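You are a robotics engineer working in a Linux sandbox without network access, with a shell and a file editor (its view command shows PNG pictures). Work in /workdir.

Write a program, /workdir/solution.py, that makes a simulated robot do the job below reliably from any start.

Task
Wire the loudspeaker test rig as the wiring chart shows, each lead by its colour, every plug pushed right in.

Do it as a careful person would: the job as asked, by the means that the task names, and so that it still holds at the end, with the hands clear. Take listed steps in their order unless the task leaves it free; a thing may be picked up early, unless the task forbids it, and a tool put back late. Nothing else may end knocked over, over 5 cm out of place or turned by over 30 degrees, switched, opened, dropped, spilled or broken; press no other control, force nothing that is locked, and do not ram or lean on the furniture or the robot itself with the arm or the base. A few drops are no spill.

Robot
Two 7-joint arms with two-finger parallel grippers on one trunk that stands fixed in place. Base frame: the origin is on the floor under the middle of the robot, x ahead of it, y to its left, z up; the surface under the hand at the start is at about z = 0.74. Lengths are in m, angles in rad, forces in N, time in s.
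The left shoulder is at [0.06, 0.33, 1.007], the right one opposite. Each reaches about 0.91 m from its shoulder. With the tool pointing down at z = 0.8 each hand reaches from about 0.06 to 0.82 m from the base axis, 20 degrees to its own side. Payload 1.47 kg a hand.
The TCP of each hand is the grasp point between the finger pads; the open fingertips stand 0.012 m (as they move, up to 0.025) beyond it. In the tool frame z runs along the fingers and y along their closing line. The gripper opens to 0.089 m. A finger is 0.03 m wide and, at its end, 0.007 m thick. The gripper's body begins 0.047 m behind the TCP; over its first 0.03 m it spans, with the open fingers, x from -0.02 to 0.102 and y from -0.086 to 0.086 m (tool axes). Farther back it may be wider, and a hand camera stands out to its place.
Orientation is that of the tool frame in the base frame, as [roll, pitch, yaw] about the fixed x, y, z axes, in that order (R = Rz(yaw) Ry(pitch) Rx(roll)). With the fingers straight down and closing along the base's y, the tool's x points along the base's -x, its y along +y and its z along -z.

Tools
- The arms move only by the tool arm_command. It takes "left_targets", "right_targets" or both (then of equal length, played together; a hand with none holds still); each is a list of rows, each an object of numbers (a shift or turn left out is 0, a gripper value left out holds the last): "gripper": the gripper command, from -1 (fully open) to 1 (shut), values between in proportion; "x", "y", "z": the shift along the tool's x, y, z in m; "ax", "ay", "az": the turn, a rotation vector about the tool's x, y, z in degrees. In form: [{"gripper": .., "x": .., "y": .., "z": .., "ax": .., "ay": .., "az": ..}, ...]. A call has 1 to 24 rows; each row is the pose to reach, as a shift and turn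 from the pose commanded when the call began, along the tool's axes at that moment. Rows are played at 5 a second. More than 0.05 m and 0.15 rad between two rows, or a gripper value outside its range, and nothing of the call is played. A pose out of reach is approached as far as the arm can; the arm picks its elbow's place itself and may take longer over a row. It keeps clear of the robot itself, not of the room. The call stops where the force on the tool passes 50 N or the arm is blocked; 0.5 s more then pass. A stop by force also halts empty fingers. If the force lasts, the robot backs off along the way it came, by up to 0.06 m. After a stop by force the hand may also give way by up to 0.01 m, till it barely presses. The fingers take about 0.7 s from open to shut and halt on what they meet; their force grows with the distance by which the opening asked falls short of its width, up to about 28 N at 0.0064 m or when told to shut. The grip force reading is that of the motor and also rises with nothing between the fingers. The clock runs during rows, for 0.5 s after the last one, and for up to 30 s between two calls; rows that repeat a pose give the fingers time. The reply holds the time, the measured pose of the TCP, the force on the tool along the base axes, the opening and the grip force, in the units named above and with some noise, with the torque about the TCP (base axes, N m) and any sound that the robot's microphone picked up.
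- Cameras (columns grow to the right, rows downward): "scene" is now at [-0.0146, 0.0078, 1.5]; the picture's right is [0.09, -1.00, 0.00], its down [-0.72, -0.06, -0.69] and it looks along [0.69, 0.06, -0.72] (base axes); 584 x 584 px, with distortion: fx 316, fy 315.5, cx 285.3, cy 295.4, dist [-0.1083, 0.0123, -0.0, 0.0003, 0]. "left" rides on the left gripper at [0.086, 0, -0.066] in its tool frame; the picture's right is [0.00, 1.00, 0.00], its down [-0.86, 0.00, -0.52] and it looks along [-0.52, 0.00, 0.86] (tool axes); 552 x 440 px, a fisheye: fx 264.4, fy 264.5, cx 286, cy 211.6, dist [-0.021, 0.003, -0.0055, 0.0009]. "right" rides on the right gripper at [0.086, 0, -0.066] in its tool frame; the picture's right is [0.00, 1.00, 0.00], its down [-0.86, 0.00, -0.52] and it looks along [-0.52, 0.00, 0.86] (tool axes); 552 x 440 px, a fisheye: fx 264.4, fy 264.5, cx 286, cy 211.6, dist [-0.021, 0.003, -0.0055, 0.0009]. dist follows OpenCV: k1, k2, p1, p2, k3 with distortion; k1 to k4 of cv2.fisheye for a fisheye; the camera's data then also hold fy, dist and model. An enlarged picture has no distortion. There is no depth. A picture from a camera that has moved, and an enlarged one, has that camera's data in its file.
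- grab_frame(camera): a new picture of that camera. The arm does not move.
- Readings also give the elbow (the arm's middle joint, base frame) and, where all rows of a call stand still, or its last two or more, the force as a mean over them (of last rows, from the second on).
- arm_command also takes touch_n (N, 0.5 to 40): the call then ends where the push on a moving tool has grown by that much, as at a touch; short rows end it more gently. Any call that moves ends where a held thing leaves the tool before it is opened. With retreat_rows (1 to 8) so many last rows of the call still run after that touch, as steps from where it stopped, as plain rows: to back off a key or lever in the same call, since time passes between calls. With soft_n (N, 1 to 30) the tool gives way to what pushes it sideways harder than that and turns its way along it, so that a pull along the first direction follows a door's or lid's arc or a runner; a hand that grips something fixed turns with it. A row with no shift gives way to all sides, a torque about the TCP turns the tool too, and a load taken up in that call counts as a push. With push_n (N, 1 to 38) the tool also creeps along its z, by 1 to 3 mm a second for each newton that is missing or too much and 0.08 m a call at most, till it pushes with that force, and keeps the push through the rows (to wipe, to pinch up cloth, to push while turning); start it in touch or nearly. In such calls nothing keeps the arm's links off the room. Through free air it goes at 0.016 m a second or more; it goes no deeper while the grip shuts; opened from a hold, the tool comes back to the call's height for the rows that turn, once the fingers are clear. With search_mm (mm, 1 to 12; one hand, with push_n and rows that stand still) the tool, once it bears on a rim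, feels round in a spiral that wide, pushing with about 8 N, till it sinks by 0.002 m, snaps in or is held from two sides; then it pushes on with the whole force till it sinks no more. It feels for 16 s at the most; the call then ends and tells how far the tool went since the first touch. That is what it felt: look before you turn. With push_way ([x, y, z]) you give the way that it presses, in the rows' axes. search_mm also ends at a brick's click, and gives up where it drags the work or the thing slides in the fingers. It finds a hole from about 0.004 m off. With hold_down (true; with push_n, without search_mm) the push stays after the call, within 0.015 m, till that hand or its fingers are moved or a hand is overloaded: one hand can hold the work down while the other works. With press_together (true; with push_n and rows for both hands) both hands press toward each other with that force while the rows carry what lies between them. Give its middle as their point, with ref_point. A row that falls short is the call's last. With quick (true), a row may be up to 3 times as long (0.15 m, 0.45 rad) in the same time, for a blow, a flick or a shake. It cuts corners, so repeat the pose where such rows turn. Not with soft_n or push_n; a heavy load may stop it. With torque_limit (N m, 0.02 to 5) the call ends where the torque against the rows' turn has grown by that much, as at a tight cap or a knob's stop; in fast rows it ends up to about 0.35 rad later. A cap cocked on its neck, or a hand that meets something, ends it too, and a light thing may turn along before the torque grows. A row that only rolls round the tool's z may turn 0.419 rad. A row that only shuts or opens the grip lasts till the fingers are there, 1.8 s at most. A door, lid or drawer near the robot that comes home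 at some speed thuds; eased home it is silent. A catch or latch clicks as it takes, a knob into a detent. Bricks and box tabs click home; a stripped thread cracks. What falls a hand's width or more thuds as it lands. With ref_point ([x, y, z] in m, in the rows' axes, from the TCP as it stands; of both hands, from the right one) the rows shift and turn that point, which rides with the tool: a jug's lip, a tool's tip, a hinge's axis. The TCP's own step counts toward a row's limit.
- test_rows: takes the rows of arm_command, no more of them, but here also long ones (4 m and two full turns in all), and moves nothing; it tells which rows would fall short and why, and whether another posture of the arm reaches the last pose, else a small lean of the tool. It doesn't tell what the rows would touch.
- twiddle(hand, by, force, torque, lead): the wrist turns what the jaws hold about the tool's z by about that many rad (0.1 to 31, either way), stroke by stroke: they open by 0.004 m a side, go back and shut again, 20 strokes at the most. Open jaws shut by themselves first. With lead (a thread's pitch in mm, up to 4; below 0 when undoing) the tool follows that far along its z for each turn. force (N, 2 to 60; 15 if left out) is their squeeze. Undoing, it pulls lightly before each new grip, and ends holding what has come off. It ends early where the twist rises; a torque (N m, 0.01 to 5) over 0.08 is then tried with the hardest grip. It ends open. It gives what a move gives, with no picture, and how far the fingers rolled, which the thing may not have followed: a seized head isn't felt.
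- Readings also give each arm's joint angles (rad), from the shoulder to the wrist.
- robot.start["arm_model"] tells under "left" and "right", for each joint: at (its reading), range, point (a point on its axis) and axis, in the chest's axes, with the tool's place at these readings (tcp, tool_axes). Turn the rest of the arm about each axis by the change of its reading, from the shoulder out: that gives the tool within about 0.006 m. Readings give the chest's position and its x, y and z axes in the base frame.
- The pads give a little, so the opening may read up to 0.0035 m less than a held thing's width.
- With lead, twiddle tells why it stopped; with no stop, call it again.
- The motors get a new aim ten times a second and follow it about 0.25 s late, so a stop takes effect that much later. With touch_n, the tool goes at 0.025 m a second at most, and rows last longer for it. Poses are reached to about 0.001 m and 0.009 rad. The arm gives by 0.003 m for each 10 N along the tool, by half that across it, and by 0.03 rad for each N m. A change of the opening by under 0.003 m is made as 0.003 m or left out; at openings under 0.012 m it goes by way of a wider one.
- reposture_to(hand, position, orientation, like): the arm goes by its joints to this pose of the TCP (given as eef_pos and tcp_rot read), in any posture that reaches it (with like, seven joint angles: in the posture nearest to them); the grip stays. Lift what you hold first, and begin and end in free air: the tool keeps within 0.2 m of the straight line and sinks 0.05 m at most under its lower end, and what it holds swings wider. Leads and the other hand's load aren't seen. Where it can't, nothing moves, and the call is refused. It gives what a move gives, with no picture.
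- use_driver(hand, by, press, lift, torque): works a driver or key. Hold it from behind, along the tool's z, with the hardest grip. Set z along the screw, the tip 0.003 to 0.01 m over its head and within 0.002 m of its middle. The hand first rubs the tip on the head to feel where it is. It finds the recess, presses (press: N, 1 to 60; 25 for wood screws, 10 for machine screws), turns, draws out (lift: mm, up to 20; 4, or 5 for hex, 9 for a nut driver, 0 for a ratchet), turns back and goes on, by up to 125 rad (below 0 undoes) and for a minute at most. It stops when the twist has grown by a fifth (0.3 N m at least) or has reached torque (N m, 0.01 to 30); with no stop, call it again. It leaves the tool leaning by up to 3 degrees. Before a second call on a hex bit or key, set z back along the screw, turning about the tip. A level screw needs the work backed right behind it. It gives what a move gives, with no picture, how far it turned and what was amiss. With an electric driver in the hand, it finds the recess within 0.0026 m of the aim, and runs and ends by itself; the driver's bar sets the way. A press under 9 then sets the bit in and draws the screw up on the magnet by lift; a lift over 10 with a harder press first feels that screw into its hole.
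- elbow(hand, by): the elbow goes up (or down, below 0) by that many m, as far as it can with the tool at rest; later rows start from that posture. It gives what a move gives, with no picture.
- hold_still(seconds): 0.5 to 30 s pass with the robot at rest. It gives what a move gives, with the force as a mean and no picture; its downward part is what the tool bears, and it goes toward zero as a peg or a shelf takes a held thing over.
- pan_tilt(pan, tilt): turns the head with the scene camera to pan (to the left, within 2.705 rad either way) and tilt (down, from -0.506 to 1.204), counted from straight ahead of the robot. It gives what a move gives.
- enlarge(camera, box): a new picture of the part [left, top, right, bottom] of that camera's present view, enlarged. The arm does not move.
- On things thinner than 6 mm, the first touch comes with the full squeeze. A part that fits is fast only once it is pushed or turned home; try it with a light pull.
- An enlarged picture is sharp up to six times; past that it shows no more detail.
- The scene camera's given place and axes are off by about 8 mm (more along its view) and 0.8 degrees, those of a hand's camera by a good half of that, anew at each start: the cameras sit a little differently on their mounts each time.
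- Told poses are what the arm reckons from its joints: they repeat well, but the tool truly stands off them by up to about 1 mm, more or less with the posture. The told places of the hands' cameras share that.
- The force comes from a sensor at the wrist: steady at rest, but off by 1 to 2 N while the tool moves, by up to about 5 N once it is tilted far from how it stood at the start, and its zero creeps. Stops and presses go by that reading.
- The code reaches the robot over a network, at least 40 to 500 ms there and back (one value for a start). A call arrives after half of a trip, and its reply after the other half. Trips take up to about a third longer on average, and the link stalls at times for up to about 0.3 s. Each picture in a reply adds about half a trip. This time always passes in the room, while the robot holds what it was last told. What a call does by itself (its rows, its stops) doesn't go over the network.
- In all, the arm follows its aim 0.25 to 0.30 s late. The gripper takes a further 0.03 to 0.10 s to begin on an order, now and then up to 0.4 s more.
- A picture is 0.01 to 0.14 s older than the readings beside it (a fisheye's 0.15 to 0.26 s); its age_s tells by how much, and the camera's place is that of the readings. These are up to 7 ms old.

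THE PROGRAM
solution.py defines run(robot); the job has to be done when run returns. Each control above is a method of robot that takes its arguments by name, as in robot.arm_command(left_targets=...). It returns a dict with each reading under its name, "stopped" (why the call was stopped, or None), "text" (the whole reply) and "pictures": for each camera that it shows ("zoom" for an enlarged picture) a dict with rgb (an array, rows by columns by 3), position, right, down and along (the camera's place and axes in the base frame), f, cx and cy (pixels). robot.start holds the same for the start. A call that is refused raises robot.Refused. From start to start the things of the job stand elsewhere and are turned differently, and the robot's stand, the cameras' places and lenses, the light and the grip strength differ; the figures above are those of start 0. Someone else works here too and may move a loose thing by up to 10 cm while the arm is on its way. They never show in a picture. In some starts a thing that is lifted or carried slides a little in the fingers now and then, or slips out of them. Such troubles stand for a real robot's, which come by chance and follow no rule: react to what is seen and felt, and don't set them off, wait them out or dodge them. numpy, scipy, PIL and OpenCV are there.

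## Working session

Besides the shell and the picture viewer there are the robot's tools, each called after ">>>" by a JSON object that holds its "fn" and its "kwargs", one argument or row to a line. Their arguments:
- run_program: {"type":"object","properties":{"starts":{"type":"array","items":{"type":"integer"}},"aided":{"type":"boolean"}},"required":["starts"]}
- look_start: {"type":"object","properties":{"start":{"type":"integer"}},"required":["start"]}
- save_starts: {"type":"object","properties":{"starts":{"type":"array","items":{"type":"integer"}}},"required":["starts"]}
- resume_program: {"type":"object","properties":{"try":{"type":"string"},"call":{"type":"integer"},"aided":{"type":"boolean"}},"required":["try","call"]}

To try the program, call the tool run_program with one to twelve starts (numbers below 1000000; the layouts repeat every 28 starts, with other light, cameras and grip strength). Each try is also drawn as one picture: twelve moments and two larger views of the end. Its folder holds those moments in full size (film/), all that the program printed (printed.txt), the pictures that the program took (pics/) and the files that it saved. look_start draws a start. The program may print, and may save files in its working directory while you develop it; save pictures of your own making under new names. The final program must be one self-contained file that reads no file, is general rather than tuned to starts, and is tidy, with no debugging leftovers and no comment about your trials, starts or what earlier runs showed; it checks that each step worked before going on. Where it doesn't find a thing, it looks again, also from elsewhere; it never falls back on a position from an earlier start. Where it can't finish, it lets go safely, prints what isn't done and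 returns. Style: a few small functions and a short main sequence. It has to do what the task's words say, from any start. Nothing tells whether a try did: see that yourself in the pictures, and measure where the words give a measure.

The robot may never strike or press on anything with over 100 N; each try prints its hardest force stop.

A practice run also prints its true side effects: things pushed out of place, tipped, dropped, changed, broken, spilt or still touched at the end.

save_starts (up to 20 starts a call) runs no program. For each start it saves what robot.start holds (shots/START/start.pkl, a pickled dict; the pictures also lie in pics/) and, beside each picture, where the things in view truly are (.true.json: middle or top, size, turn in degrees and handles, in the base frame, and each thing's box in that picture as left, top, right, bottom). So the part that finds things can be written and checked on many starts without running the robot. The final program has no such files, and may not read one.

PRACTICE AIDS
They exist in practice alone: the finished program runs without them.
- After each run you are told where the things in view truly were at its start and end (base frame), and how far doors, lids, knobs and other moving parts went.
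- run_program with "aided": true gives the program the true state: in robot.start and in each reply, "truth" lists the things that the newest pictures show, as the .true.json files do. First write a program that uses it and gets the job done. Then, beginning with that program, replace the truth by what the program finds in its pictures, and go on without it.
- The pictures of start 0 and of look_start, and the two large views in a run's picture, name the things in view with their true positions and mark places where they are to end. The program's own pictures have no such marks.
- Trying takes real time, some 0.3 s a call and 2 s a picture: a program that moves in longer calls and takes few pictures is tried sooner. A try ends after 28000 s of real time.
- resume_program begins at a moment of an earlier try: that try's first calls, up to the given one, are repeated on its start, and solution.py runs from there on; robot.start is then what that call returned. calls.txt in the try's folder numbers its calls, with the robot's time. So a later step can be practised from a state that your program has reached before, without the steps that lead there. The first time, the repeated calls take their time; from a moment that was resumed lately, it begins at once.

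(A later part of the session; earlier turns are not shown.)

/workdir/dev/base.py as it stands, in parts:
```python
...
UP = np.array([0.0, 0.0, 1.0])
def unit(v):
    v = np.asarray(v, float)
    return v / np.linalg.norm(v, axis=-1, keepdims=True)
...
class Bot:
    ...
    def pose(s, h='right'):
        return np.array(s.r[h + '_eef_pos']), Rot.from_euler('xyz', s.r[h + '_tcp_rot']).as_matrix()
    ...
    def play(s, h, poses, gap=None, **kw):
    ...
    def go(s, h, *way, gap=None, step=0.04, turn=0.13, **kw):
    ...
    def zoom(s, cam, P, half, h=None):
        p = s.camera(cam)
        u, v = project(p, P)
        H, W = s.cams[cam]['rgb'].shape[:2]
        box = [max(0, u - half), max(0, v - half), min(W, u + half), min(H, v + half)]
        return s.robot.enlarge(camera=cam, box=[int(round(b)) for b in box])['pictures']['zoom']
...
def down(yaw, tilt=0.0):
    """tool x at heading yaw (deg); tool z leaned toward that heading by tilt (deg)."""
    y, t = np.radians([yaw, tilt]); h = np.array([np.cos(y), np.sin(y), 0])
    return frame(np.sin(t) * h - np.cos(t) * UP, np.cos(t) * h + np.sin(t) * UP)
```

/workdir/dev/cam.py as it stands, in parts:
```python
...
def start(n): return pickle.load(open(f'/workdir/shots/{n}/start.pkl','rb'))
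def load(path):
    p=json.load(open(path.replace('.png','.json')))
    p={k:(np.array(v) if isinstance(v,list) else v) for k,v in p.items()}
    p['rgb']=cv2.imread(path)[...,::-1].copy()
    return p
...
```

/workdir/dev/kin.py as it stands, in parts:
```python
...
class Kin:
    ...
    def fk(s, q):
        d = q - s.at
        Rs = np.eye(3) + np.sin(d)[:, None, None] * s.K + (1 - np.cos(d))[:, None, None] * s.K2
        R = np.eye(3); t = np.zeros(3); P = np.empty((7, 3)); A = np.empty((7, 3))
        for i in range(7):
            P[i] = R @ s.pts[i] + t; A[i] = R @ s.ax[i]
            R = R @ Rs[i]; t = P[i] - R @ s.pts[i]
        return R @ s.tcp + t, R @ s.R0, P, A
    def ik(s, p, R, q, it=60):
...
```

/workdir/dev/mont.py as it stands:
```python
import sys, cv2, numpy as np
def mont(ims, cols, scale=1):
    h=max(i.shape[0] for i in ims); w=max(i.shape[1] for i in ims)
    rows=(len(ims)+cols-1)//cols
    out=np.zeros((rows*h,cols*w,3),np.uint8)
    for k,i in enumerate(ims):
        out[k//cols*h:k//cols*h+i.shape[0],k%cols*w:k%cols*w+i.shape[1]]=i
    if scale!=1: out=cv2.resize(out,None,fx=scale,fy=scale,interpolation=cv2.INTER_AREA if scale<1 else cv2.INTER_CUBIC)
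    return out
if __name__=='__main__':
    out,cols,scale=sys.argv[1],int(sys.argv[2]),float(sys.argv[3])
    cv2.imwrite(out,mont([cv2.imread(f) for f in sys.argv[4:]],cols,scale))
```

```bash
cd /workdir; cut -c1-330 runs/006_start1/printed.txt | sed 's/the commanded pose.*got//; s/.hardest press of base, trunk or arm so far/HP/' | head -48; python3 dev/mont.py view/a.png 5 0.62 $(ls runs/006_start1/pics/*.png | tail -n +5)
```

```text
play right 9 t 2.5 err 0.0011 0.0039 stop None F [0.2, 0.3, -0.2] gap 0.0887 0.0 q [0.628, -0.763, -0.543, 2.18, -0.363, 1.641, -2.953] {}
{'name': 'green lead', 'centre': [0.476, 0.083, 0.743], 'corners': [[0.308, 0.085, 0.746], [0.308, 0.085, 0.746], [0.646, 0.083, 0.746], [0.646, 0.083, 0.746]], 'top_z': 0.746}
{'name': 'green plug', 'centre': [0.284, 0.085, 0.746], 'size': [0.012, 0.012, 0.052], 'yaw': -93.0, 'tilt': 90, 'foot_top_z': [0.74, 0.752]}
{'name': 'green plug', 'centre': [0.67, 0.083, 0.746], 'size': [0.012, 0.012, 0.052], 'yaw': 92.0, 'tilt': 90, 'foot_top_z': [0.74, 0.752]}
play left 22 t 8.1 err 0.0008 0.0044 stop None F [0.0, 0.2, -0.7] gap 0.0236 0.0 q [0.237, 0.389, 0.204, 1.759, -0.257, 0.864, -2.086] {}
play left 4 t 9.8 err 0.0009 0.0039 stop None F [0.5, 0.1, -0.3] gap 0.0236 0.1 q [0.199, 0.555, 0.264, 1.662, -0.368, 0.733, -2.485] {}
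play left 3 t 11.1 err 0.0020 0.0047 stop None F [0.5, -1.0, -0.3] gap 0.0236 0.0 q [0.229, 0.709, 0.209, 1.688, -0.452, 0.555, -2.405] {}
play left 4 t 13.0 err 0.0052 0.0047 stop stopped in row 4 (left hand): the force on the tool changed by as much as was asked;  F [0.7, 0.3, 0.1] gap 0.0236 0.1 q [0.232, 0.724, 0.204, 1.689, -0.461, 0.539, -2.396] {}
touch [-1.47820789e-04 -1.00000000e-03  5.25315794e-05]
play left 1 t 13.9 err 0.0004 0.0090 stop None F [-0.1, -0.5, -0.6] gap 0.0236 0.0 q [0.22, 0.721, 0.213, 1.696, -0.457, 0.529, -2.41] {}
play left 1 t 15.1 err 0.0003 0.0089 stop None F [-0.2, -0.3, -0.7] gap 0.0121 28.1 q [0.22, 0.721, 0.213, 1.696, -0.457, 0.529, -2.41] {}
tip [-0.03033272  0.00039276  0.03252725] [-0.96611731  0.00703567  0.25800746]
play left 3 t 16.7 err 0.0014 0.0089 stop None F [0.1, -0.1, -0.9] gap 0.0121 27.9 q [0.164, 0.55, 0.297, 1.672, -0.379, 0.726, -2.491] {}
play left 17 t 22.2 err 0.0112 0.1897 stop stopped in row 17 (left hand): the arm was blocked (forearm on something outside); the commanded pose is now the measured one F [0.2, -0.2, -1.4] gap 0.0121 28.2 q [-0.374, 0.693, 0.764, 1.981, 1.162, 0.812, -2.477] {'the left forearm leant on something, up to 59 N': '', 'hardest press 
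play left 2 t 23.4 err 0.0163 0.0957 stop stopped in row 2 (left hand): the arm was blocked (forearm on something outside); the commanded pose is now the measured one F [-0.2, -0.4, -1.2] gap 0.0121 28.0 q [-0.396, 0.747, 0.778, 2.009, 1.246, 0.792, -2.527] {'the left forearm leant on something, up to 19 N': '', 'hardest press o
play left 11 t 27.3 err 0.0188 0.0611 stop stopped in row 8 (left hand): the arm was blocked (forearm on something outside); the commanded pose is now the measured one F [-0.2, -0.1, -1.0] gap 0.0121 27.6 q [-0.346, 0.756, 0.73, 2.014, 1.339, 0.808, -2.594] {'the left forearm leant on something, up to 56 N': '', 'hardest press o
depth [-0.00069276 -0.00456823  0.00818217]
play left 5 t 45.6 err 0.0125 0.0158 stop None F [-1.2, -1.5, 4.2] gap 0.0121 28.2 q [-0.332, 0.801, 0.716, 1.984, 1.312, 0.812, -2.604] {'the left tool went since the first touch': [0.0012, -0.0008, -0.0051], HP': '58 N', 'stops so far': 3}
depth [ 0.00070724 -0.00696823 -0.00401783]
play left 1 t 47.8 err 0.0000 0.0020 stop None F [-0.5, -0.1, -0.7] gap 0.0236 0.1 q [-0.332, 0.801, 0.716, 1.984, 1.314, 0.812, -2.604] {HP': '58 N', 'stops so far': 3}
play left 5 t 49.0 err 0.1260 0.0094 stop stopped in row 3 (left hand): the arm was blocked; the commanded pose is now the measured one F [-0.2, -0.5, -1.2] gap 0.0236 0.2 q [-0.365, 0.768, 0.7, 2.007, 1.286, 0.843, -2.59] {'the left forearm leant on something, up to 32 N': '', HP': '58 N
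{'name': 'green lead', 'centre': [0.412, -0.011, 0.829], 'corners': [[0.303, 0.077, 0.756], [0.507, -0.051, 0.874], [0.525, -0.04, 0.833], [0.303, 0.077, 0.756]], 'top_z': 0.884}
{'name': 'green plug', 'centre': [0.286, 0.093, 0.749], 'size': [0.012, 0.012, 0.052], 'yaw': -120.0, 'tilt': 73, 'foot_top_z': [0.733, 0.765]}
{'name': 'green plug', 'centre': [0.526, -0.036, 0.809], 'size': [0.012, 0.012, 0.052], 'yaw': 90.0, 'tilt': 9, 'foot_top_z': [0.783, 0.836]}
play left 17 t 53.6 err 0.0016 0.0066 stop None F [-0.2, 0.4, -0.2] gap 0.0236 0.0 q [0.251, -0.112, 0.548, 2.416, 0.072, 1.08, -0.003] {'the left forearm leant on something, up to 8 N': '', HP': '58 N', 'stops so far': 4}
play left 3 t 55.0 err 0.0011 0.0044 stop None F [0.2, 0.5, 0.0] gap 0.0236 0.1 q [0.255, 0.147, 0.539, 2.487, -0.086, 0.791, 0.113] {HP': '58 N', 'stops so far': 4}
play left 4 t 56.9 err 0.0050 0.0054 stop stopped in row 4 (left hand): the force on the tool changed by as much as was asked;  F [0.1, 0.5, 0.7] gap 0.0236 0.1 q [0.26, 0.171, 0.532, 2.491, -0.106, 0.764, 0.133] {'hardest press of base, trunk or arm so f
touch [-0.00091713 -0.00085447 -0.00014747]
play left 1 t 57.9 err 0.0006 0.0052 stop None F [0.2, 0.0, -0.2] gap 0.0236 0.0 q [0.26, 0.173, 0.531, 2.485, -0.112, 0.777, 0.134] {HP': '58 N', 'stops so far': 4}
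play left 1 t 59.0 err 0.0003 0.0052 stop None F [0.3, 0.0, -0.4] gap 0.0121 28.4 q [0.26, 0.173, 0.531, 2.484, -0.112, 0.777, 0.134] {HP': '58 N', 'stops so far': 4}
tip [-0.0273501   0.00018144  0.03619383] [-0.84920154 -0.00107645  0.52806778]
play left 3 t 60.6 err 0.0004 0.0038 stop None F [0.3, -0.2, -0.5] gap 0.0121 27.9 q [0.246, -0.106, 0.548, 2.409, 0.07, 1.089, -0.007] {HP': '58 N', 'stops so far': 4}
play left 14 t 64.8 err 0.0005 0.0053 stop None F [0.2, -0.2, -0.8] gap 0.0121 28.4 q [0.541, 0.155, -0.103, 2.686, 1.922, 1.21, -2.838] {HP': '58 N', 'stops so far': 4}
play left 1 t 65.8 err 0.0009 0.0028 stop None F [0.1, -0.3, -0.9] gap 0.0121 27.7 q [0.532, 0.262, -0.099, 2.658, 1.944, 1.243, -2.915] {HP': '58 N', 'stops so far': 4}
play left 5 t 67.9 err 0.0127 0.0031 stop stopped in row 3 (left hand): the force on the tool changed by as much as was asked;  F [-0.1, -0.2, -0.5] gap 0.0121 27.9 q [0.532, 0.262, -0.099, 2.658, 1.946, 1.241, -2.916] {'hardest press of base, trunk or ar
depth [-0.00018144 -0.00018183  0.00271418]
play left 5 t 86.0 err 0.0051 0.0800 stop None F [1.5, -10.5, 2.1] gap 0.0121 27.3 q [0.513, 0.279, -0.073, 2.697, 2.046, 1.274, -3.0] {'the left tool went since the first touch': [-0.0028, 0.0014, -0.0022], HP': '58 N', 'stops so far': 4}
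depth [-0.00108144  0.00191817 -0.00188582]
play left 1 t 88.2 err 0.0002 0.0010 stop None F [0.0, -0.7, -0.7] gap 0.0236 0.0 q [0.513, 0.281, -0.073, 2.697, 2.047, 1.274, -3.0] {HP': '58 N', 'stops so far': 4}
play left 5 t 90.0 err 0.0045 0.0222 stop None F [0.2, -0.4, -0.7] gap 0.0236 0.1 q [0.384, -0.328, -0.176, 2.889, 1.648, 1.152, -2.56] {HP': '58 N', 'stops so far': 4}
{'name': 'green lead', 'centre': [0.431, -0.056, 0.898], 'corners': [[0.33, -0.038, 0.838], [0.335, -0.046, 0.87], [0.531, -0.048, 0.879], [0.534, -0.037, 0.833]], 'top_z': 0.936}
{'name': 'green plug', 'centre': [0.33, -0.036, 0.809], 'size': [0.012, 0.012, 0.052], 'yaw': -122.0, 'tilt': 6, 'foot_top_z': [0.782, 0.836]}
{'name': 'green plug', 'centre': [0.531, -0.035, 0.809], 'size': [0.012, 0.012, 0.052], 'yaw': 99.0, 'tilt': 9, 'foot_top_z': [0.782, 0.836]}
```

View /workdir/view/a.png

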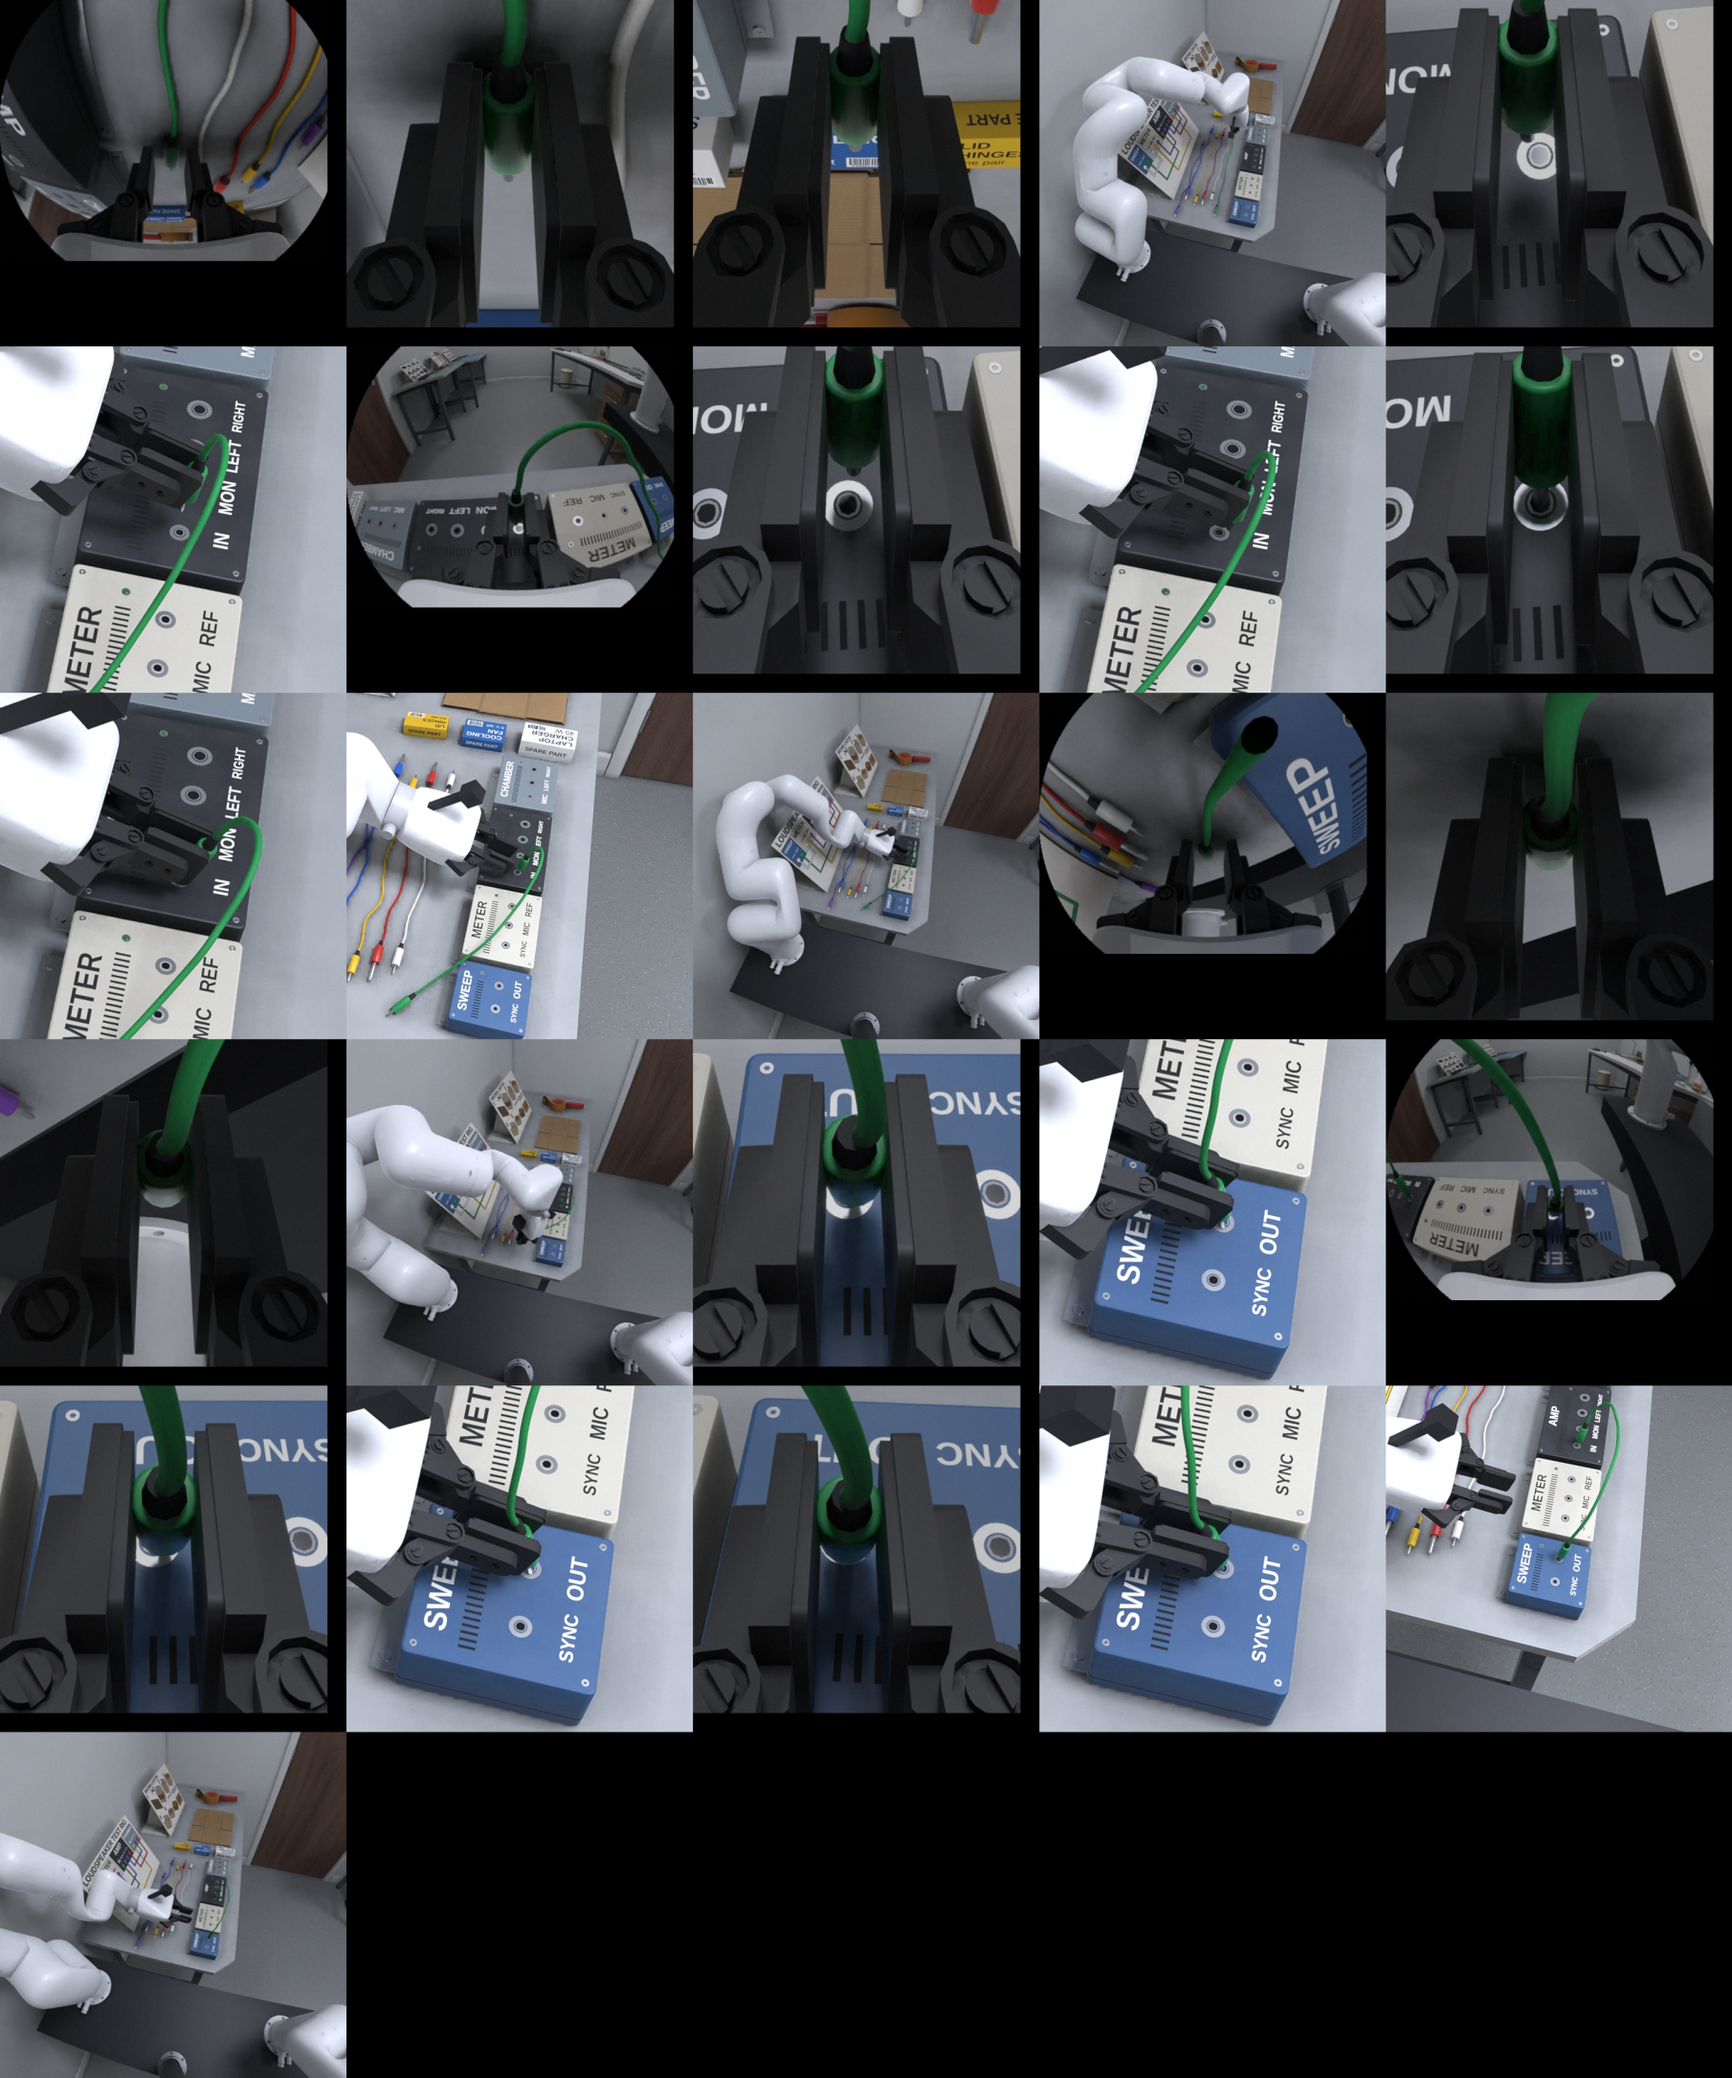

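```bash
cd /workdir/dev; cat > t1.py <<'E'
from kin import *; from cam import *
np.set_printoptions(precision=3,suppress=True,linewidth=150)
s=start(1); k=Kin(s,'left')
for q in ([0.297, -0.595, -0.159, 2.224, -0.087, 1.506, -2.969],[-0.374, 0.693, 0.764, 1.981, 1.162, 0.812, -2.477],[-0.365, 0.768, 0.7, 2.007, 1.286, 0.843, -2.59],[0.532, 0.262, -0.099, 2.658, 1.944, 1.243, -2.915],[0.384, -0.328, -0.176, 2.889, 1.648, 1.152, -2.56]):
    t,R,P,A=k.fk(np.array(q)); print('el',P[2],P[3],'wr',P[5],P[6],'tcp',t,'ax4',A[3])
P='/workdir/runs/005_start1/pics/'
def fix(p,e):
    R=np.column_stack([p['right'],p['down'],p['along']]); U,_,V=np.linalg.svd(R); R=U@V
    q=dict(p); q['position']=p['position']+R@e[:3]; R=R@Rot.from_rotvec(e[3:]).as_matrix()
    q['right'],q['down'],q['along']=R.T; return q
e=np.array([ 0.0002 , 0.0041 , 0.0108,  0.0063 ,-0.0066 ,-0.0032])
pics=[fix(load(P+n+'_zoom.png'),e) for n in ('029','034','039')]
def ray(p,uv):
    d=p['along']+p['right']*(uv[0]-p['cx'])/p['f']+p['down']*(uv[1]-p['cy'])/p['f']; return d/np.linalg.norm(d)
def tri(obs):
    A=np.zeros((3,3));b=np.zeros(3)
    for k,uv in obs:
        d=ray(pics[k],uv);M=np.eye(3)-np.outer(d,d);A+=M;b+=M@pics[k]['position']
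    return np.linalg.solve(A,b)
off=[(0,584),(584,1168),(1168,1752)]
def px(k,x,y): return (k,(x/0.947-off[k][0],y/0.947-off[k][1]))
for n,o in dict(d0=[px(0,237,722),px(1,605,1279)],d5=[px(0,413,720),px(1,780,1278),px(2,1166,1832)],d11=[px(1,955,1275),px(2,1342,1830)],bl=[px(0,224,918),px(1,633,1473)],br=[px(1,952,1467),px(2,1374,2020)],tr=[px(1,994,1166),px(2,1361,1720)],tl=[px(0,286,611),px(1,630,1168)]).items(): print(n,tri(o))
def plane(p,uv,z):
    d=ray(p,uv); return p['position']+d*(z-p['position'][2])/d[2]
print('wall/table',plane(pics[2],px(2,1420,1948)[1],0.74),plane(pics[0],px(0,200,843)[1],0.74),plane(pics[0],px(0,110,1070)[1],0.74),'cartons',plane(pics[2],px(2,1497,2095)[1],0.74),plane(pics[2],px(2,1478,2052)[1],0.74),plane(pics[2],px(2,1497,2125)[1],0.74))
E
python3 t1.py
```

```text
el [-0.097  0.378  1.25 ] [-0.054  0.373  1.279] wr [0.289 0.322 1.334] [0.364 0.309 1.237] tcp [0.364 0.308 1.087] ax4 [ 0.163  0.983 -0.089]
el [0.234 0.399 1.233] [0.274 0.375 1.208] wr [0.501 0.208 0.999] [0.548 0.133 0.913] tcp [ 0.537 -0.007  0.86 ] ax4 [ 0.231  0.867 -0.442]
el [0.25  0.403 1.218] [0.289 0.382 1.19 ] wr [0.496 0.224 0.954] [0.536 0.148 0.865] tcp [0.53  0.005 0.822] ax4 [ 0.159  0.88  -0.447]
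el [0.125 0.292 1.29 ] [0.171 0.271 1.277] wr [0.312 0.214 0.96 ] [0.329 0.14  0.863] tcp [ 0.329 -0.005  0.824] ax4 [0.422 0.906 0.026]
el [-0.028  0.365  1.284] [0.021 0.356 1.301] wr [0.264 0.288 1.056] [0.312 0.214 0.971] tcp [0.323 0.069 0.933] ax4 [ 0.215  0.975 -0.056]
d0 [0.33  0.357 0.905]
d5 [0.509 0.361 0.905]
d11 [0.69  0.367 0.904]
bl [0.305 0.264 0.743]
br [0.726 0.277 0.742]
tr [0.711 0.404 0.969]
tl [0.377 0.394 0.969]
wall/table [0.807 0.485 0.74 ] [0.246 0.478 0.74 ] [0.221 0.05  0.74 ] cartons [0.857 0.146 0.74 ] [0.851 0.215 0.74 ] [0.848 0.107 0.74 ]
```

```bash
cd /workdir/dev; cat > t2.py <<'E'
from kin import *; from cam import *; from base import down
import re,ast
np.set_printoptions(precision=3,suppress=True,linewidth=150)
s=start(1)
for run,side in (('006','left'),('005','right')):
    k=Kin(s,side)
    Q=[k.at]+[np.array(ast.literal_eval(re.search(r' q (\[.*?\])',l).group(1))) for l in open(f'/workdir/runs/{run}_start1/printed.txt') if l.startswith('play '+side)]
    for a,b in zip(Q,Q[1:]):
        p0,R0,_,_=k.fk(a); p1,R1,P1,_=k.fk(b); w=Rot.from_matrix(R0.T@R1).as_rotvec()
        if np.abs(a-b).max()<0.1: continue
        q=a
        for t in np.linspace(0,1,60)[1:]: q,e=k.ik(p0+(p1-p0)*t,R0@Rot.from_rotvec(w*t).as_matrix(),q)
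        print('moved',(p1-p0),np.linalg.norm(w).round(2),'dq',q-b,'elbow',k.fk(q)[2][3]-P1[3])
E
python3 t2.py
```

```text
moved [ 0.226 -0.141 -0.155] 0.51 dq [ 0.171 -0.008 -0.196  0.005  0.098 -0.014 -0.063] elbow [-0.007 -0.015  0.001]
moved [ 0.041 -0.026 -0.039] 0.48 dq [ 0.004 -0.001 -0.005  0.     0.004 -0.001 -0.002] elbow [-0.    -0.001  0.   ]
moved [ 0.001  0.001 -0.091] 0.0 dq [ 0.007 -0.001 -0.008  0.001  0.009 -0.002 -0.005] elbow [-0.    -0.001  0.   ]
moved [-0.     0.001  0.1  ] 0.0 dq [ 0.009 -0.002 -0.011  0.001  0.008 -0.002 -0.005] elbow [-0.001 -0.001  0.   ]
moved [-0.121 -0.091 -0.01 ] 1.91 dq [-0.055  0.035  0.068  0.005 -0.05  -0.042  0.021] elbow [ 0.003  0.011 -0.006]
moved [-0.237  0.08   0.047] 1.74 dq [-0.53  -0.087  0.517 -0.003  0.12   0.015 -0.103] elbow [-0.024 -0.024 -0.004]
moved [ 0.     0.    -0.093] 0.01 dq [-0. -0.  0.  0.  0.  0. -0.] elbow [-0.  0.  0.]
moved [ 0.  -0.   0.1] 0.0 dq [ 0.002  0.    -0.002  0.    -0.    -0.     0.   ] elbow [0. 0. 0.]
moved [ 0.035 -0.091 -0.018] 1.73 dq [-0.01  -0.     0.01  -0.    -0.    -0.001 -0.   ] elbow [0. 0. 0.]
moved [-0.001  0.    -0.027] 0.01 dq [ 0.004  0.    -0.004  0.     0.     0.001  0.   ] elbow [-0. -0.  0.]
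moved [-0.004  0.072  0.115] 0.02 dq [ 0.008  0.    -0.008 -0.    -0.    -0.002 -0.001] elbow [ 0.     0.001 -0.   ]
moved [ 0.013  0.057 -0.163] 0.0 dq [ 0.009 -0.    -0.009 -0.     0.001  0.    -0.001] elbow [-0.  0.  0.]
moved [0.18  0.001 0.001] 0.0 dq [ 0.017 -0.002 -0.023  0.002  0.013 -0.002 -0.007] elbow [-0.001  0.002  0.   ]
moved [ 0.1   -0.    -0.001] 0.0 dq [ 0.    -0.041 -0.013  0.075  0.013 -0.035 -0.001] elbow [-0.003 -0.002  0.012]
moved [ 0.001 -0.004  0.002] 0.24 dq [-0.005 -0.013  0.031  0.024 -0.028 -0.01   0.005] elbow [-0.001 -0.     0.004]
moved [ 0.008 -0.013 -0.   ] 0.36 dq [-0.001  0.022  0.003 -0.041 -0.002  0.018  0.001] elbow [ 0.001  0.001 -0.006]
moved [-0.139 -0.033 -0.002] 0.97 dq [-0.156  1.44   0.113 -1.75   0.013  1.527  0.08 ] elbow [ 0.119  0.044 -0.372]
moved [-0.19 -0.    0.  ] 0.01 dq [ 0.022  0.    -0.022 -0.    -0.004  0.     0.003] elbow [ 0.001 -0.001 -0.   ]
moved [-0.    0.01 -0.05] 1.13 dq [-0.057  0.003  0.057  0.     0.002  0.004  0.   ] elbow [-0.001  0.001  0.   ]
moved [ 0.191 -0.001 -0.   ] 0.01 dq [-0.003 -0.002  0.004  0.001 -0.001 -0.003 -0.   ] elbow [-0.    -0.001  0.   ]
moved [0.17  0.    0.001] 0.0 dq [-0.004 -0.005  0.011  0.002 -0.009 -0.006 -0.002] elbow [-0.    -0.001  0.001]
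```

```bash
cd /workdir; cat > dev/e3.py <<'E'
SOCK=[np.array([0.295+u/1000,-0.033,0.785]) for u in (0,34,99,133,167,232,266,300,334,399,433,467)]
def truth(b,col):
    r=b.robot.grab_frame(camera='scene')
    T=[t for t in r['truth'] if t['name'].startswith(col)]
    for t in T: print(t)
    ends=np.array([t for t in T if 'lead' in t['name']][0]['corners'])
    out=[]
    for t in T:
        if 'plug' in t['name']:
            c=np.array(t['centre']); e=ends[np.argmin(np.linalg.norm(ends-c,axis=1))]; a=unit(c-e); L=t['size'][2]
            out.append((c+a*(L/2-(L-0.038)),a,L-0.038,t['size'][0]))
    return out
def upright(k,p,R,q):
    q,e=k.ik(p,R,q,200)
    for _ in range(60):
        t,M,P,A=k.fk(q); J=np.vstack([np.cross(A,t-P).T,A.T]); n=np.linalg.svd(J)[2][-1]
        g=np.cross(A[:3],P[3]-P[:3])[:,2]@n[:3]
        if abs(g)<1e-3: break
        q,e=k.ik(p,R,q+n*np.clip(g*8,-0.1,0.1))
    return q
def repo(b,h,p,R):
    q=upright(b.kin[h],p,R,b.r[h+'_joint angles']); t=b.r['time_s']; q0=np.array(b.r[h+'_joint angles'])
    b.r=b.robot.reposture_to(hand=h,position=list(map(float,p)),orientation=list(map(float,Rot.from_matrix(R).as_euler('xyz'))),like=list(map(float,q)))
    b.cmd[h]=(p,R); print('repo',b.r['time_s']-t,np.abs(q-q0).max(),q.round(3),b.r[h+'_joint angles'],b.pose(h)[0]-p,b.r[h+'_elbow'],b.r['stopped'])
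def do(b,h,plug,S,head,al=12):
    front,a,pin,dia=plug
    yaw=np.degrees(np.arctan2(-a[1],-a[0])); R=down(yaw,-al)
    corner=front-a*0.032; corner[2]=0.741
    p=corner-R@[0.015,0,0.0245]
    b.go(h,b.cmd[h],gap=0.024)
    repo(b,h,p+UP*0.15,R)
    b.go(h,(p+UP*0.004,R))
    b.go(h,(p-UP*0.005,R),touch_n=3,step=0.004)
    q,_=b.pose(h); print('touch',q-p)
    p[2]=q[2]+0.0012
    b.go(h,(p,R)); b.go(h,(p,R),gap=0)
    q,Q=b.pose(h); tip=Q.T@(front+a*pin-q); ax=Q.T@a; print('tip',tip,ax)
    b.go(h,(p+UP*0.1,R))
    b.zoom(h,b.pose(h)[0]+R@tip,45)
    R=down(head,90-al); p=S-R@tip
    repo(b,h,p+UP*0.04,R)
    b.go(h,(p+UP*0.006,R))
    b.zoom(h,b.pose(h)[0]+R@tip,45); b.zoom('right',S+UP*0.02,45); b.robot.grab_frame(camera='right'); truth(b,'green')
    for d in np.arange(0.002,-0.021,-0.002):
        r=b.play(h,[(p+UP*d,R)]*3); b.cmd[h]=(p+UP*d,R); print('   depth',d,(b.pose(h)[0]-p).round(4),r[h+'_moment'])
        if abs(d+0.004)<1e-4 or abs(d+0.012)<1e-4: b.zoom('right',S+UP*0.02,45)
        if r[h+'_force'][2]>35: break
    b.zoom(h,S,45); b.zoom('right',S+UP*0.02,45); truth(b,'green')
def run(robot):
    b=Bot(robot); b.kin={h:Kin(robot.start,h) for h in ('left','right')}
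    P=sorted(truth(b,'green'),key=lambda p:p[0][0])
    repo(b,'right',np.array([0.40,-0.17,0.85]),down(45,75))
    do(b,'left',P[1],SOCK[5],-65)
E
cat dev/base.py dev/kin.py dev/e3.py > solution.py
```

```text
(no output)
```

>>> {"fn": "run_program", "kwargs": {
  "starts": [1],
  "aided": true
}}

```text
start 1: the program ran to its end; ended at 38 s after 33 calls; force stops 0; side effects: rig green lead b is still touched; picture: runs/007_start1/film.png
truly, at the start (base frame, m): green lead middle [0.476, 0.083, 0.743]; green plug middle [0.284, 0.085, 0.746], turned -93.0 degrees; green plug middle [0.67, 0.083, 0.746], turned 92.0 degrees; white lead middle [0.551, 0.112, 0.743]; white plug middle [0.358, 0.115, 0.746], turned -94.0 degrees; white plug middle [0.744, 0.11, 0.746], turned 91.0 degrees; red lead middle [0.547, 0.145, 0.743]; red plug middle [0.346, 0.145, 0.747], turned -93.0 degrees; red plug middle [0.748, 0.146, 0.747], turned 92.0 degrees; yellow lead middle [0.523, 0.175, 0.743]; yellow plug middle [0.33, 0.175, 0.746], turned 102.0 degrees; yellow plug middle [0.716, 0.175, 0.746], turned 96.0 degrees; blue lead middle [0.554, 0.213, 0.743]; blue plug middle [0.353, 0.217, 0.747], turned -94.0 degrees; blue plug middle [0.755, 0.21, 0.747], turned 92.0 degrees; purple lead middle [0.456, 0.231, 0.743]
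truly, at the end (base frame, m): green lead middle [0.416, -0.038, 0.797]; green plug middle [0.263, 0.057, 0.754], turned -35.0 degrees; green plug middle [0.529, -0.041, 0.796], turned 124.0 degrees; white lead middle [0.551, 0.112, 0.743]; white plug middle [0.358, 0.115, 0.746], turned -95.0 degrees; white plug middle [0.744, 0.11, 0.746], turned 92.0 degrees; red lead middle [0.547, 0.145, 0.743]; red plug middle [0.346, 0.145, 0.747], turned -93.0 degrees; red plug middle [0.748, 0.146, 0.747], turned 92.0 degrees; yellow lead middle [0.523, 0.175, 0.743]; yellow plug middle [0.33, 0.175, 0.746], turned 102.0 degrees; yellow plug middle [0.716, 0.175, 0.746], turned 96.0 degrees; blue lead middle [0.554, 0.213, 0.743]; blue plug middle [0.353, 0.217, 0.747], turned -94.0 degrees; blue plug middle [0.755, 0.21, 0.747], turned 92.0 degrees; purple lead middle [0.456, 0.231, 0.743]
ft 3 t 24.1 err 0.0022 0.0020 stop None F [-1.7, 0.6, 3.7] gap 0.0121 27.7 q [0.375, 0.49, 0.023, 2.304, 2.314, 1.108, -2.892] {}
   depth -0.002 [-0.0001  0.      0.0002] [-0.13, -0.09, 0.08]
play left 3 t 25.5 err 0.0041 0.0058 stop None F [-3.1, 1.7, 7.3] gap 0.0121 27.3 q [0.374, 0.494, 0.023, 2.304, 2.313, 1.114, -2.894] {}
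   depth -0.004 [-0.0001  0.      0.0001] [-0.15, -0.07, 0.06]
play left 3 t 27.1 err 0.0060 0.0088 stop None F [-4.4, 2.6, 11.1] gap 0.0121 27.8 q [0.372, 0.496, 0.023, 2.302, 2.311, 1.117, -2.896] {}
   depth -0.006 [-0.     -0.0002  0.    ] [-0.17, -0.05, 0.05]
play left 3 t 28.5 err 0.0078 0.0124 stop None F [-5.3, 3.0, 14.5] gap 0.0121 27.9 q [0.372, 0.499, 0.023, 2.3, 2.311, 1.122, -2.897] {}
   depth -0.008 [ 0.0001 -0.0008 -0.0003] [-0.21, -0.04, 0.02]
play left 3 t 29.9 err 0.0096 0.0178 stop None F [-6.2, 3.2, 18.0] gap 0.0121 28.4 q [0.37, 0.504, 0.023, 2.299, 2.311, 1.129, -2.901] {}
   depth -0.01 [ 0.0002 -0.0014 -0.0005] [-0.25, -0.04, 0.02]
play left 3 t 31.2 err 0.0111 0.0216 stop None F [-6.6, 2.8, 20.3] gap 0.0121 28.0 q [0.37, 0.511, 0.024, 2.295, 2.314, 1.136, -2.904] {}
   depth -0.012 [ 0.0008 -0.002  -0.0011] [-0.31, -0.04, 0.02]
play left 3 t 32.9 err 0.0127 0.0252 stop None F [-6.4, 1.9, 21.0] gap 0.0121 27.9 q [0.4, 0.517, -0.007, 2.293, 2.321, 1.152, -2.897] {}
   depth -0.014 [ 0.0011 -0.0027 -0.0016] [-0.36, -0.07, 0.04]
play left 3 t 34.2 err 0.0131 0.0317 stop None F [0.5, -5.4, 15.5] gap 0.0121 27.6 q [0.403, 0.534, -0.003, 2.279, 2.33, 1.157, -2.908] {}
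   depth -0.016 [ 0.0028 -0.0067 -0.0051] [-0.43, -0.21, 0.03]
play left 3 t 35.6 err 0.0149 0.0350 stop None F [1.0, -6.4, 17.1] gap 0.0121 28.0 q [0.403, 0.539, -0.003, 2.278, 2.332, 1.162, -2.911] {}
   depth -0.018000000000000002 [ 0.003  -0.0075 -0.0055] [-0.46, -0.25, 0.06]
play left 3 t 36.9 err 0.0054 0.0118 stop None F [0.7, -2.9, 5.7] gap 0.0121 28.0 q [0.403, 0.552, -0.007, 2.281, 2.334, 1.154, -2.913] {}
   depth -0.019999999999999997 [ 0.0016 -0.0028 -0.0157] [-0.31, -0.17, 0.1]
{'name': 'green lead', 'centre': [0.416, -0.038, 0.797], 'corners': [[0.282, 0.048, 0.766], [0.525, -0.095, 0.809], [0.539, -0.062, 0.803], [0.282, 0.048, 0.766]], 'top_z': 0.809}
{'name': 'green plug', 'centre': [0.263, 0.057, 0.754], 'size': [0.012, 0.012, 0.052], 'yaw': -35.0, 'tilt': 60, 'foot_top_z': [0.735, 0.772]}
{'name': 'green plug', 'centre': [0.529, -0.041, 0.796], 'size': [0.012, 0.012, 0.052], 'yaw': 123.0, 'tilt': 72, 'foot_top_z': [0.782, 0.81]}
```

```bash
cd /workdir; R=$(ls -d runs/* | tail -1); cut -c1-260 $R/printed.txt | sed 's/the commanded pose.*got//; s/.hardest press of base, trunk or arm so far/HP/; s/ q \[[^]]*\]//' | tail -n +4; python3 dev/mont.py view/a.png 4 0.8 $(ls $R/pics/*.png | tail -n +5)
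```

```text
repo 3.8 2.357405422700916 [ 0.499 -0.095 -0.437  3.004  2.369  1.117 -3.011] [0.382, -0.089, -0.314, 3.005, 2.375, 1.126, -3.002] [ 0.      0.0003 -0.0005] [0.088, -0.336, 1.3031] None
play left 1 t 5.4 err 0.0000 0.0000 stop None F [0.0, 0.1, -0.5] gap 0.0236 0.0 {}
repo 2.0999999999999996 0.9793392402943552 [ 4.160e-01  5.060e-01 -1.000e-03  1.554e+00 -1.070e-01  8.920e-01
 -2.667e+00] [0.405, 0.511, 0.014, 1.545, -0.122, 0.901, -2.66] [ 0.00012162 -0.0003     -0.00048329] [0.234, 0.2553, 1.2368] None
play left 4 t 9.2 err 0.0009 0.0025 stop None F [0.1, -0.2, -0.3] gap 0.0236 0.1 {}
play left 3 t 10.6 err 0.0051 0.0021 stop stopped in row 3 (left hand): the force on the tool changed by as much as was asked;  F [0.3, 0.2, -0.3] gap 0.0236 0.4 q [0.391, 0.73, 0.019, 
touch [-0.00017838  0.0003      0.00011671]
play left 1 t 11.5 err 0.0004 0.0017 stop None F [0.1, -0.1, -0.5] gap 0.0236 0.0 {}
play left 1 t 12.7 err 0.0002 0.0017 stop None F [0.1, -0.2, -0.2] gap 0.0121 27.7 {}
tip [-0.03077853  0.00012725  0.03069016] [-9.78030743e-01 -2.60648594e-04  2.08460543e-01]
play left 3 t 14.0 err 0.0005 0.0021 stop None F [0.3, -0.1, -0.5] gap 0.0121 28.2 {}
repo 4.0 2.457379566233596 [ 0.412  0.371 -0.003  2.336  2.296  1.052 -2.813] [0.38, 0.368, 0.03, 2.335, 2.292, 1.038, -2.817] [-0.00013296 -0.00026103  0.00031321] [0.2029, 0.271, 1.2612] None
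play left 1 t 18.9 err 0.0007 0.0021 stop None F [0.0, -0.6, -0.9] gap 0.0121 27.9 {}
{'name': 'green lead', 'centre': [0.397, -0.013, 0.829], 'corners': [[0.258, 0.042, 0.761], [0.519, -0.043, 0.867], [0.527, -0.035, 0.841], [0.258, 0.042, 0.761]], 'top_z': 0.876}
{'name': 'green plug', 'centre': [0.237, 0.045, 0.75], 'size': [0.012, 0.012, 0.052], 'yaw': -94.0, 'tilt': 64, 'foot_top_z': [0.733, 0.768]}
{'name': 'green plug', 'centre': [0.525, -0.033, 0.818], 'size': [0.012, 0.012, 0.052], 'yaw': 116.0, 'tilt': 7, 'foot_top_z': [0.791, 0.844]}
play left 3 t 21.4 err 0.0004 0.0037 stop None F [-0.2, 0.1, -0.5] gap 0.0121 27.8 {}
   depth 0.002 [-0.0003  0.0001  0.002 ] [-0.06, -0.09, 0.07]
play left 3 t 22.7 err 0.0003 0.0021 stop None F [-0.2, -0.6, 0.5] gap 0.0121 27.9 {}
   depth 0.0 [-0.0001 -0.0001  0.0002] [-0.09, -0.1, 0.08]
play left 3 t 24.1 err 0.0022 0.0020 stop None F [-1.7, 0.6, 3.7] gap 0.0121 27.7 {}
   depth -0.002 [-0.0001  0.      0.0002] [-0.13, -0.09, 0.08]
play left 3 t 25.5 err 0.0041 0.0058 stop None F [-3.1, 1.7, 7.3] gap 0.0121 27.3 {}
   depth -0.004 [-0.0001  0.      0.0001] [-0.15, -0.07, 0.06]
play left 3 t 27.1 err 0.0060 0.0088 stop None F [-4.4, 2.6, 11.1] gap 0.0121 27.8 {}
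   depth -0.006 [-0.     -0.0002  0.    ] [-0.17, -0.05, 0.05]
play left 3 t 28.5 err 0.0078 0.0124 stop None F [-5.3, 3.0, 14.5] gap 0.0121 27.9 {}
   depth -0.008 [ 0.0001 -0.0008 -0.0003] [-0.21, -0.04, 0.02]
play left 3 t 29.9 err 0.0096 0.0178 stop None F [-6.2, 3.2, 18.0] gap 0.0121 28.4 {}
   depth -0.01 [ 0.0002 -0.0014 -0.0005] [-0.25, -0.04, 0.02]
play left 3 t 31.2 err 0.0111 0.0216 stop None F [-6.6, 2.8, 20.3] gap 0.0121 28.0 {}
   depth -0.012 [ 0.0008 -0.002  -0.0011] [-0.31, -0.04, 0.02]
play left 3 t 32.9 err 0.0127 0.0252 stop None F [-6.4, 1.9, 21.0] gap 0.0121 27.9 {}
   depth -0.014 [ 0.0011 -0.0027 -0.0016] [-0.36, -0.07, 0.04]
play left 3 t 34.2 err 0.0131 0.0317 stop None F [0.5, -5.4, 15.5] gap 0.0121 27.6 {}
   depth -0.016 [ 0.0028 -0.0067 -0.0051] [-0.43, -0.21, 0.03]
play left 3 t 35.6 err 0.0149 0.0350 stop None F [1.0, -6.4, 17.1] gap 0.0121 28.0 {}
   depth -0.018000000000000002 [ 0.003  -0.0075 -0.0055] [-0.46, -0.25, 0.06]
play left 3 t 36.9 err 0.0054 0.0118 stop None F [0.7, -2.9, 5.7] gap 0.0121 28.0 {}
   depth -0.019999999999999997 [ 0.0016 -0.0028 -0.0157] [-0.31, -0.17, 0.1]
{'name': 'green lead', 'centre': [0.416, -0.038, 0.797], 'corners': [[0.282, 0.048, 0.766], [0.525, -0.095, 0.809], [0.539, -0.062, 0.803], [0.282, 0.048, 0.766]], 'top_z': 0.809}
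{'name': 'green plug', 'centre': [0.263, 0.057, 0.754], 'size': [0.012, 0.012, 0.052], 'yaw': -35.0, 'tilt': 60, 'foot_top_z': [0.735, 0.772]}
{'name': 'green plug', 'centre': [0.529, -0.041, 0.796], 'size': [0.012, 0.012, 0.052], 'yaw': 123.0, 'tilt': 72, 'foot_top_z': [0.782, 0.81]}
```

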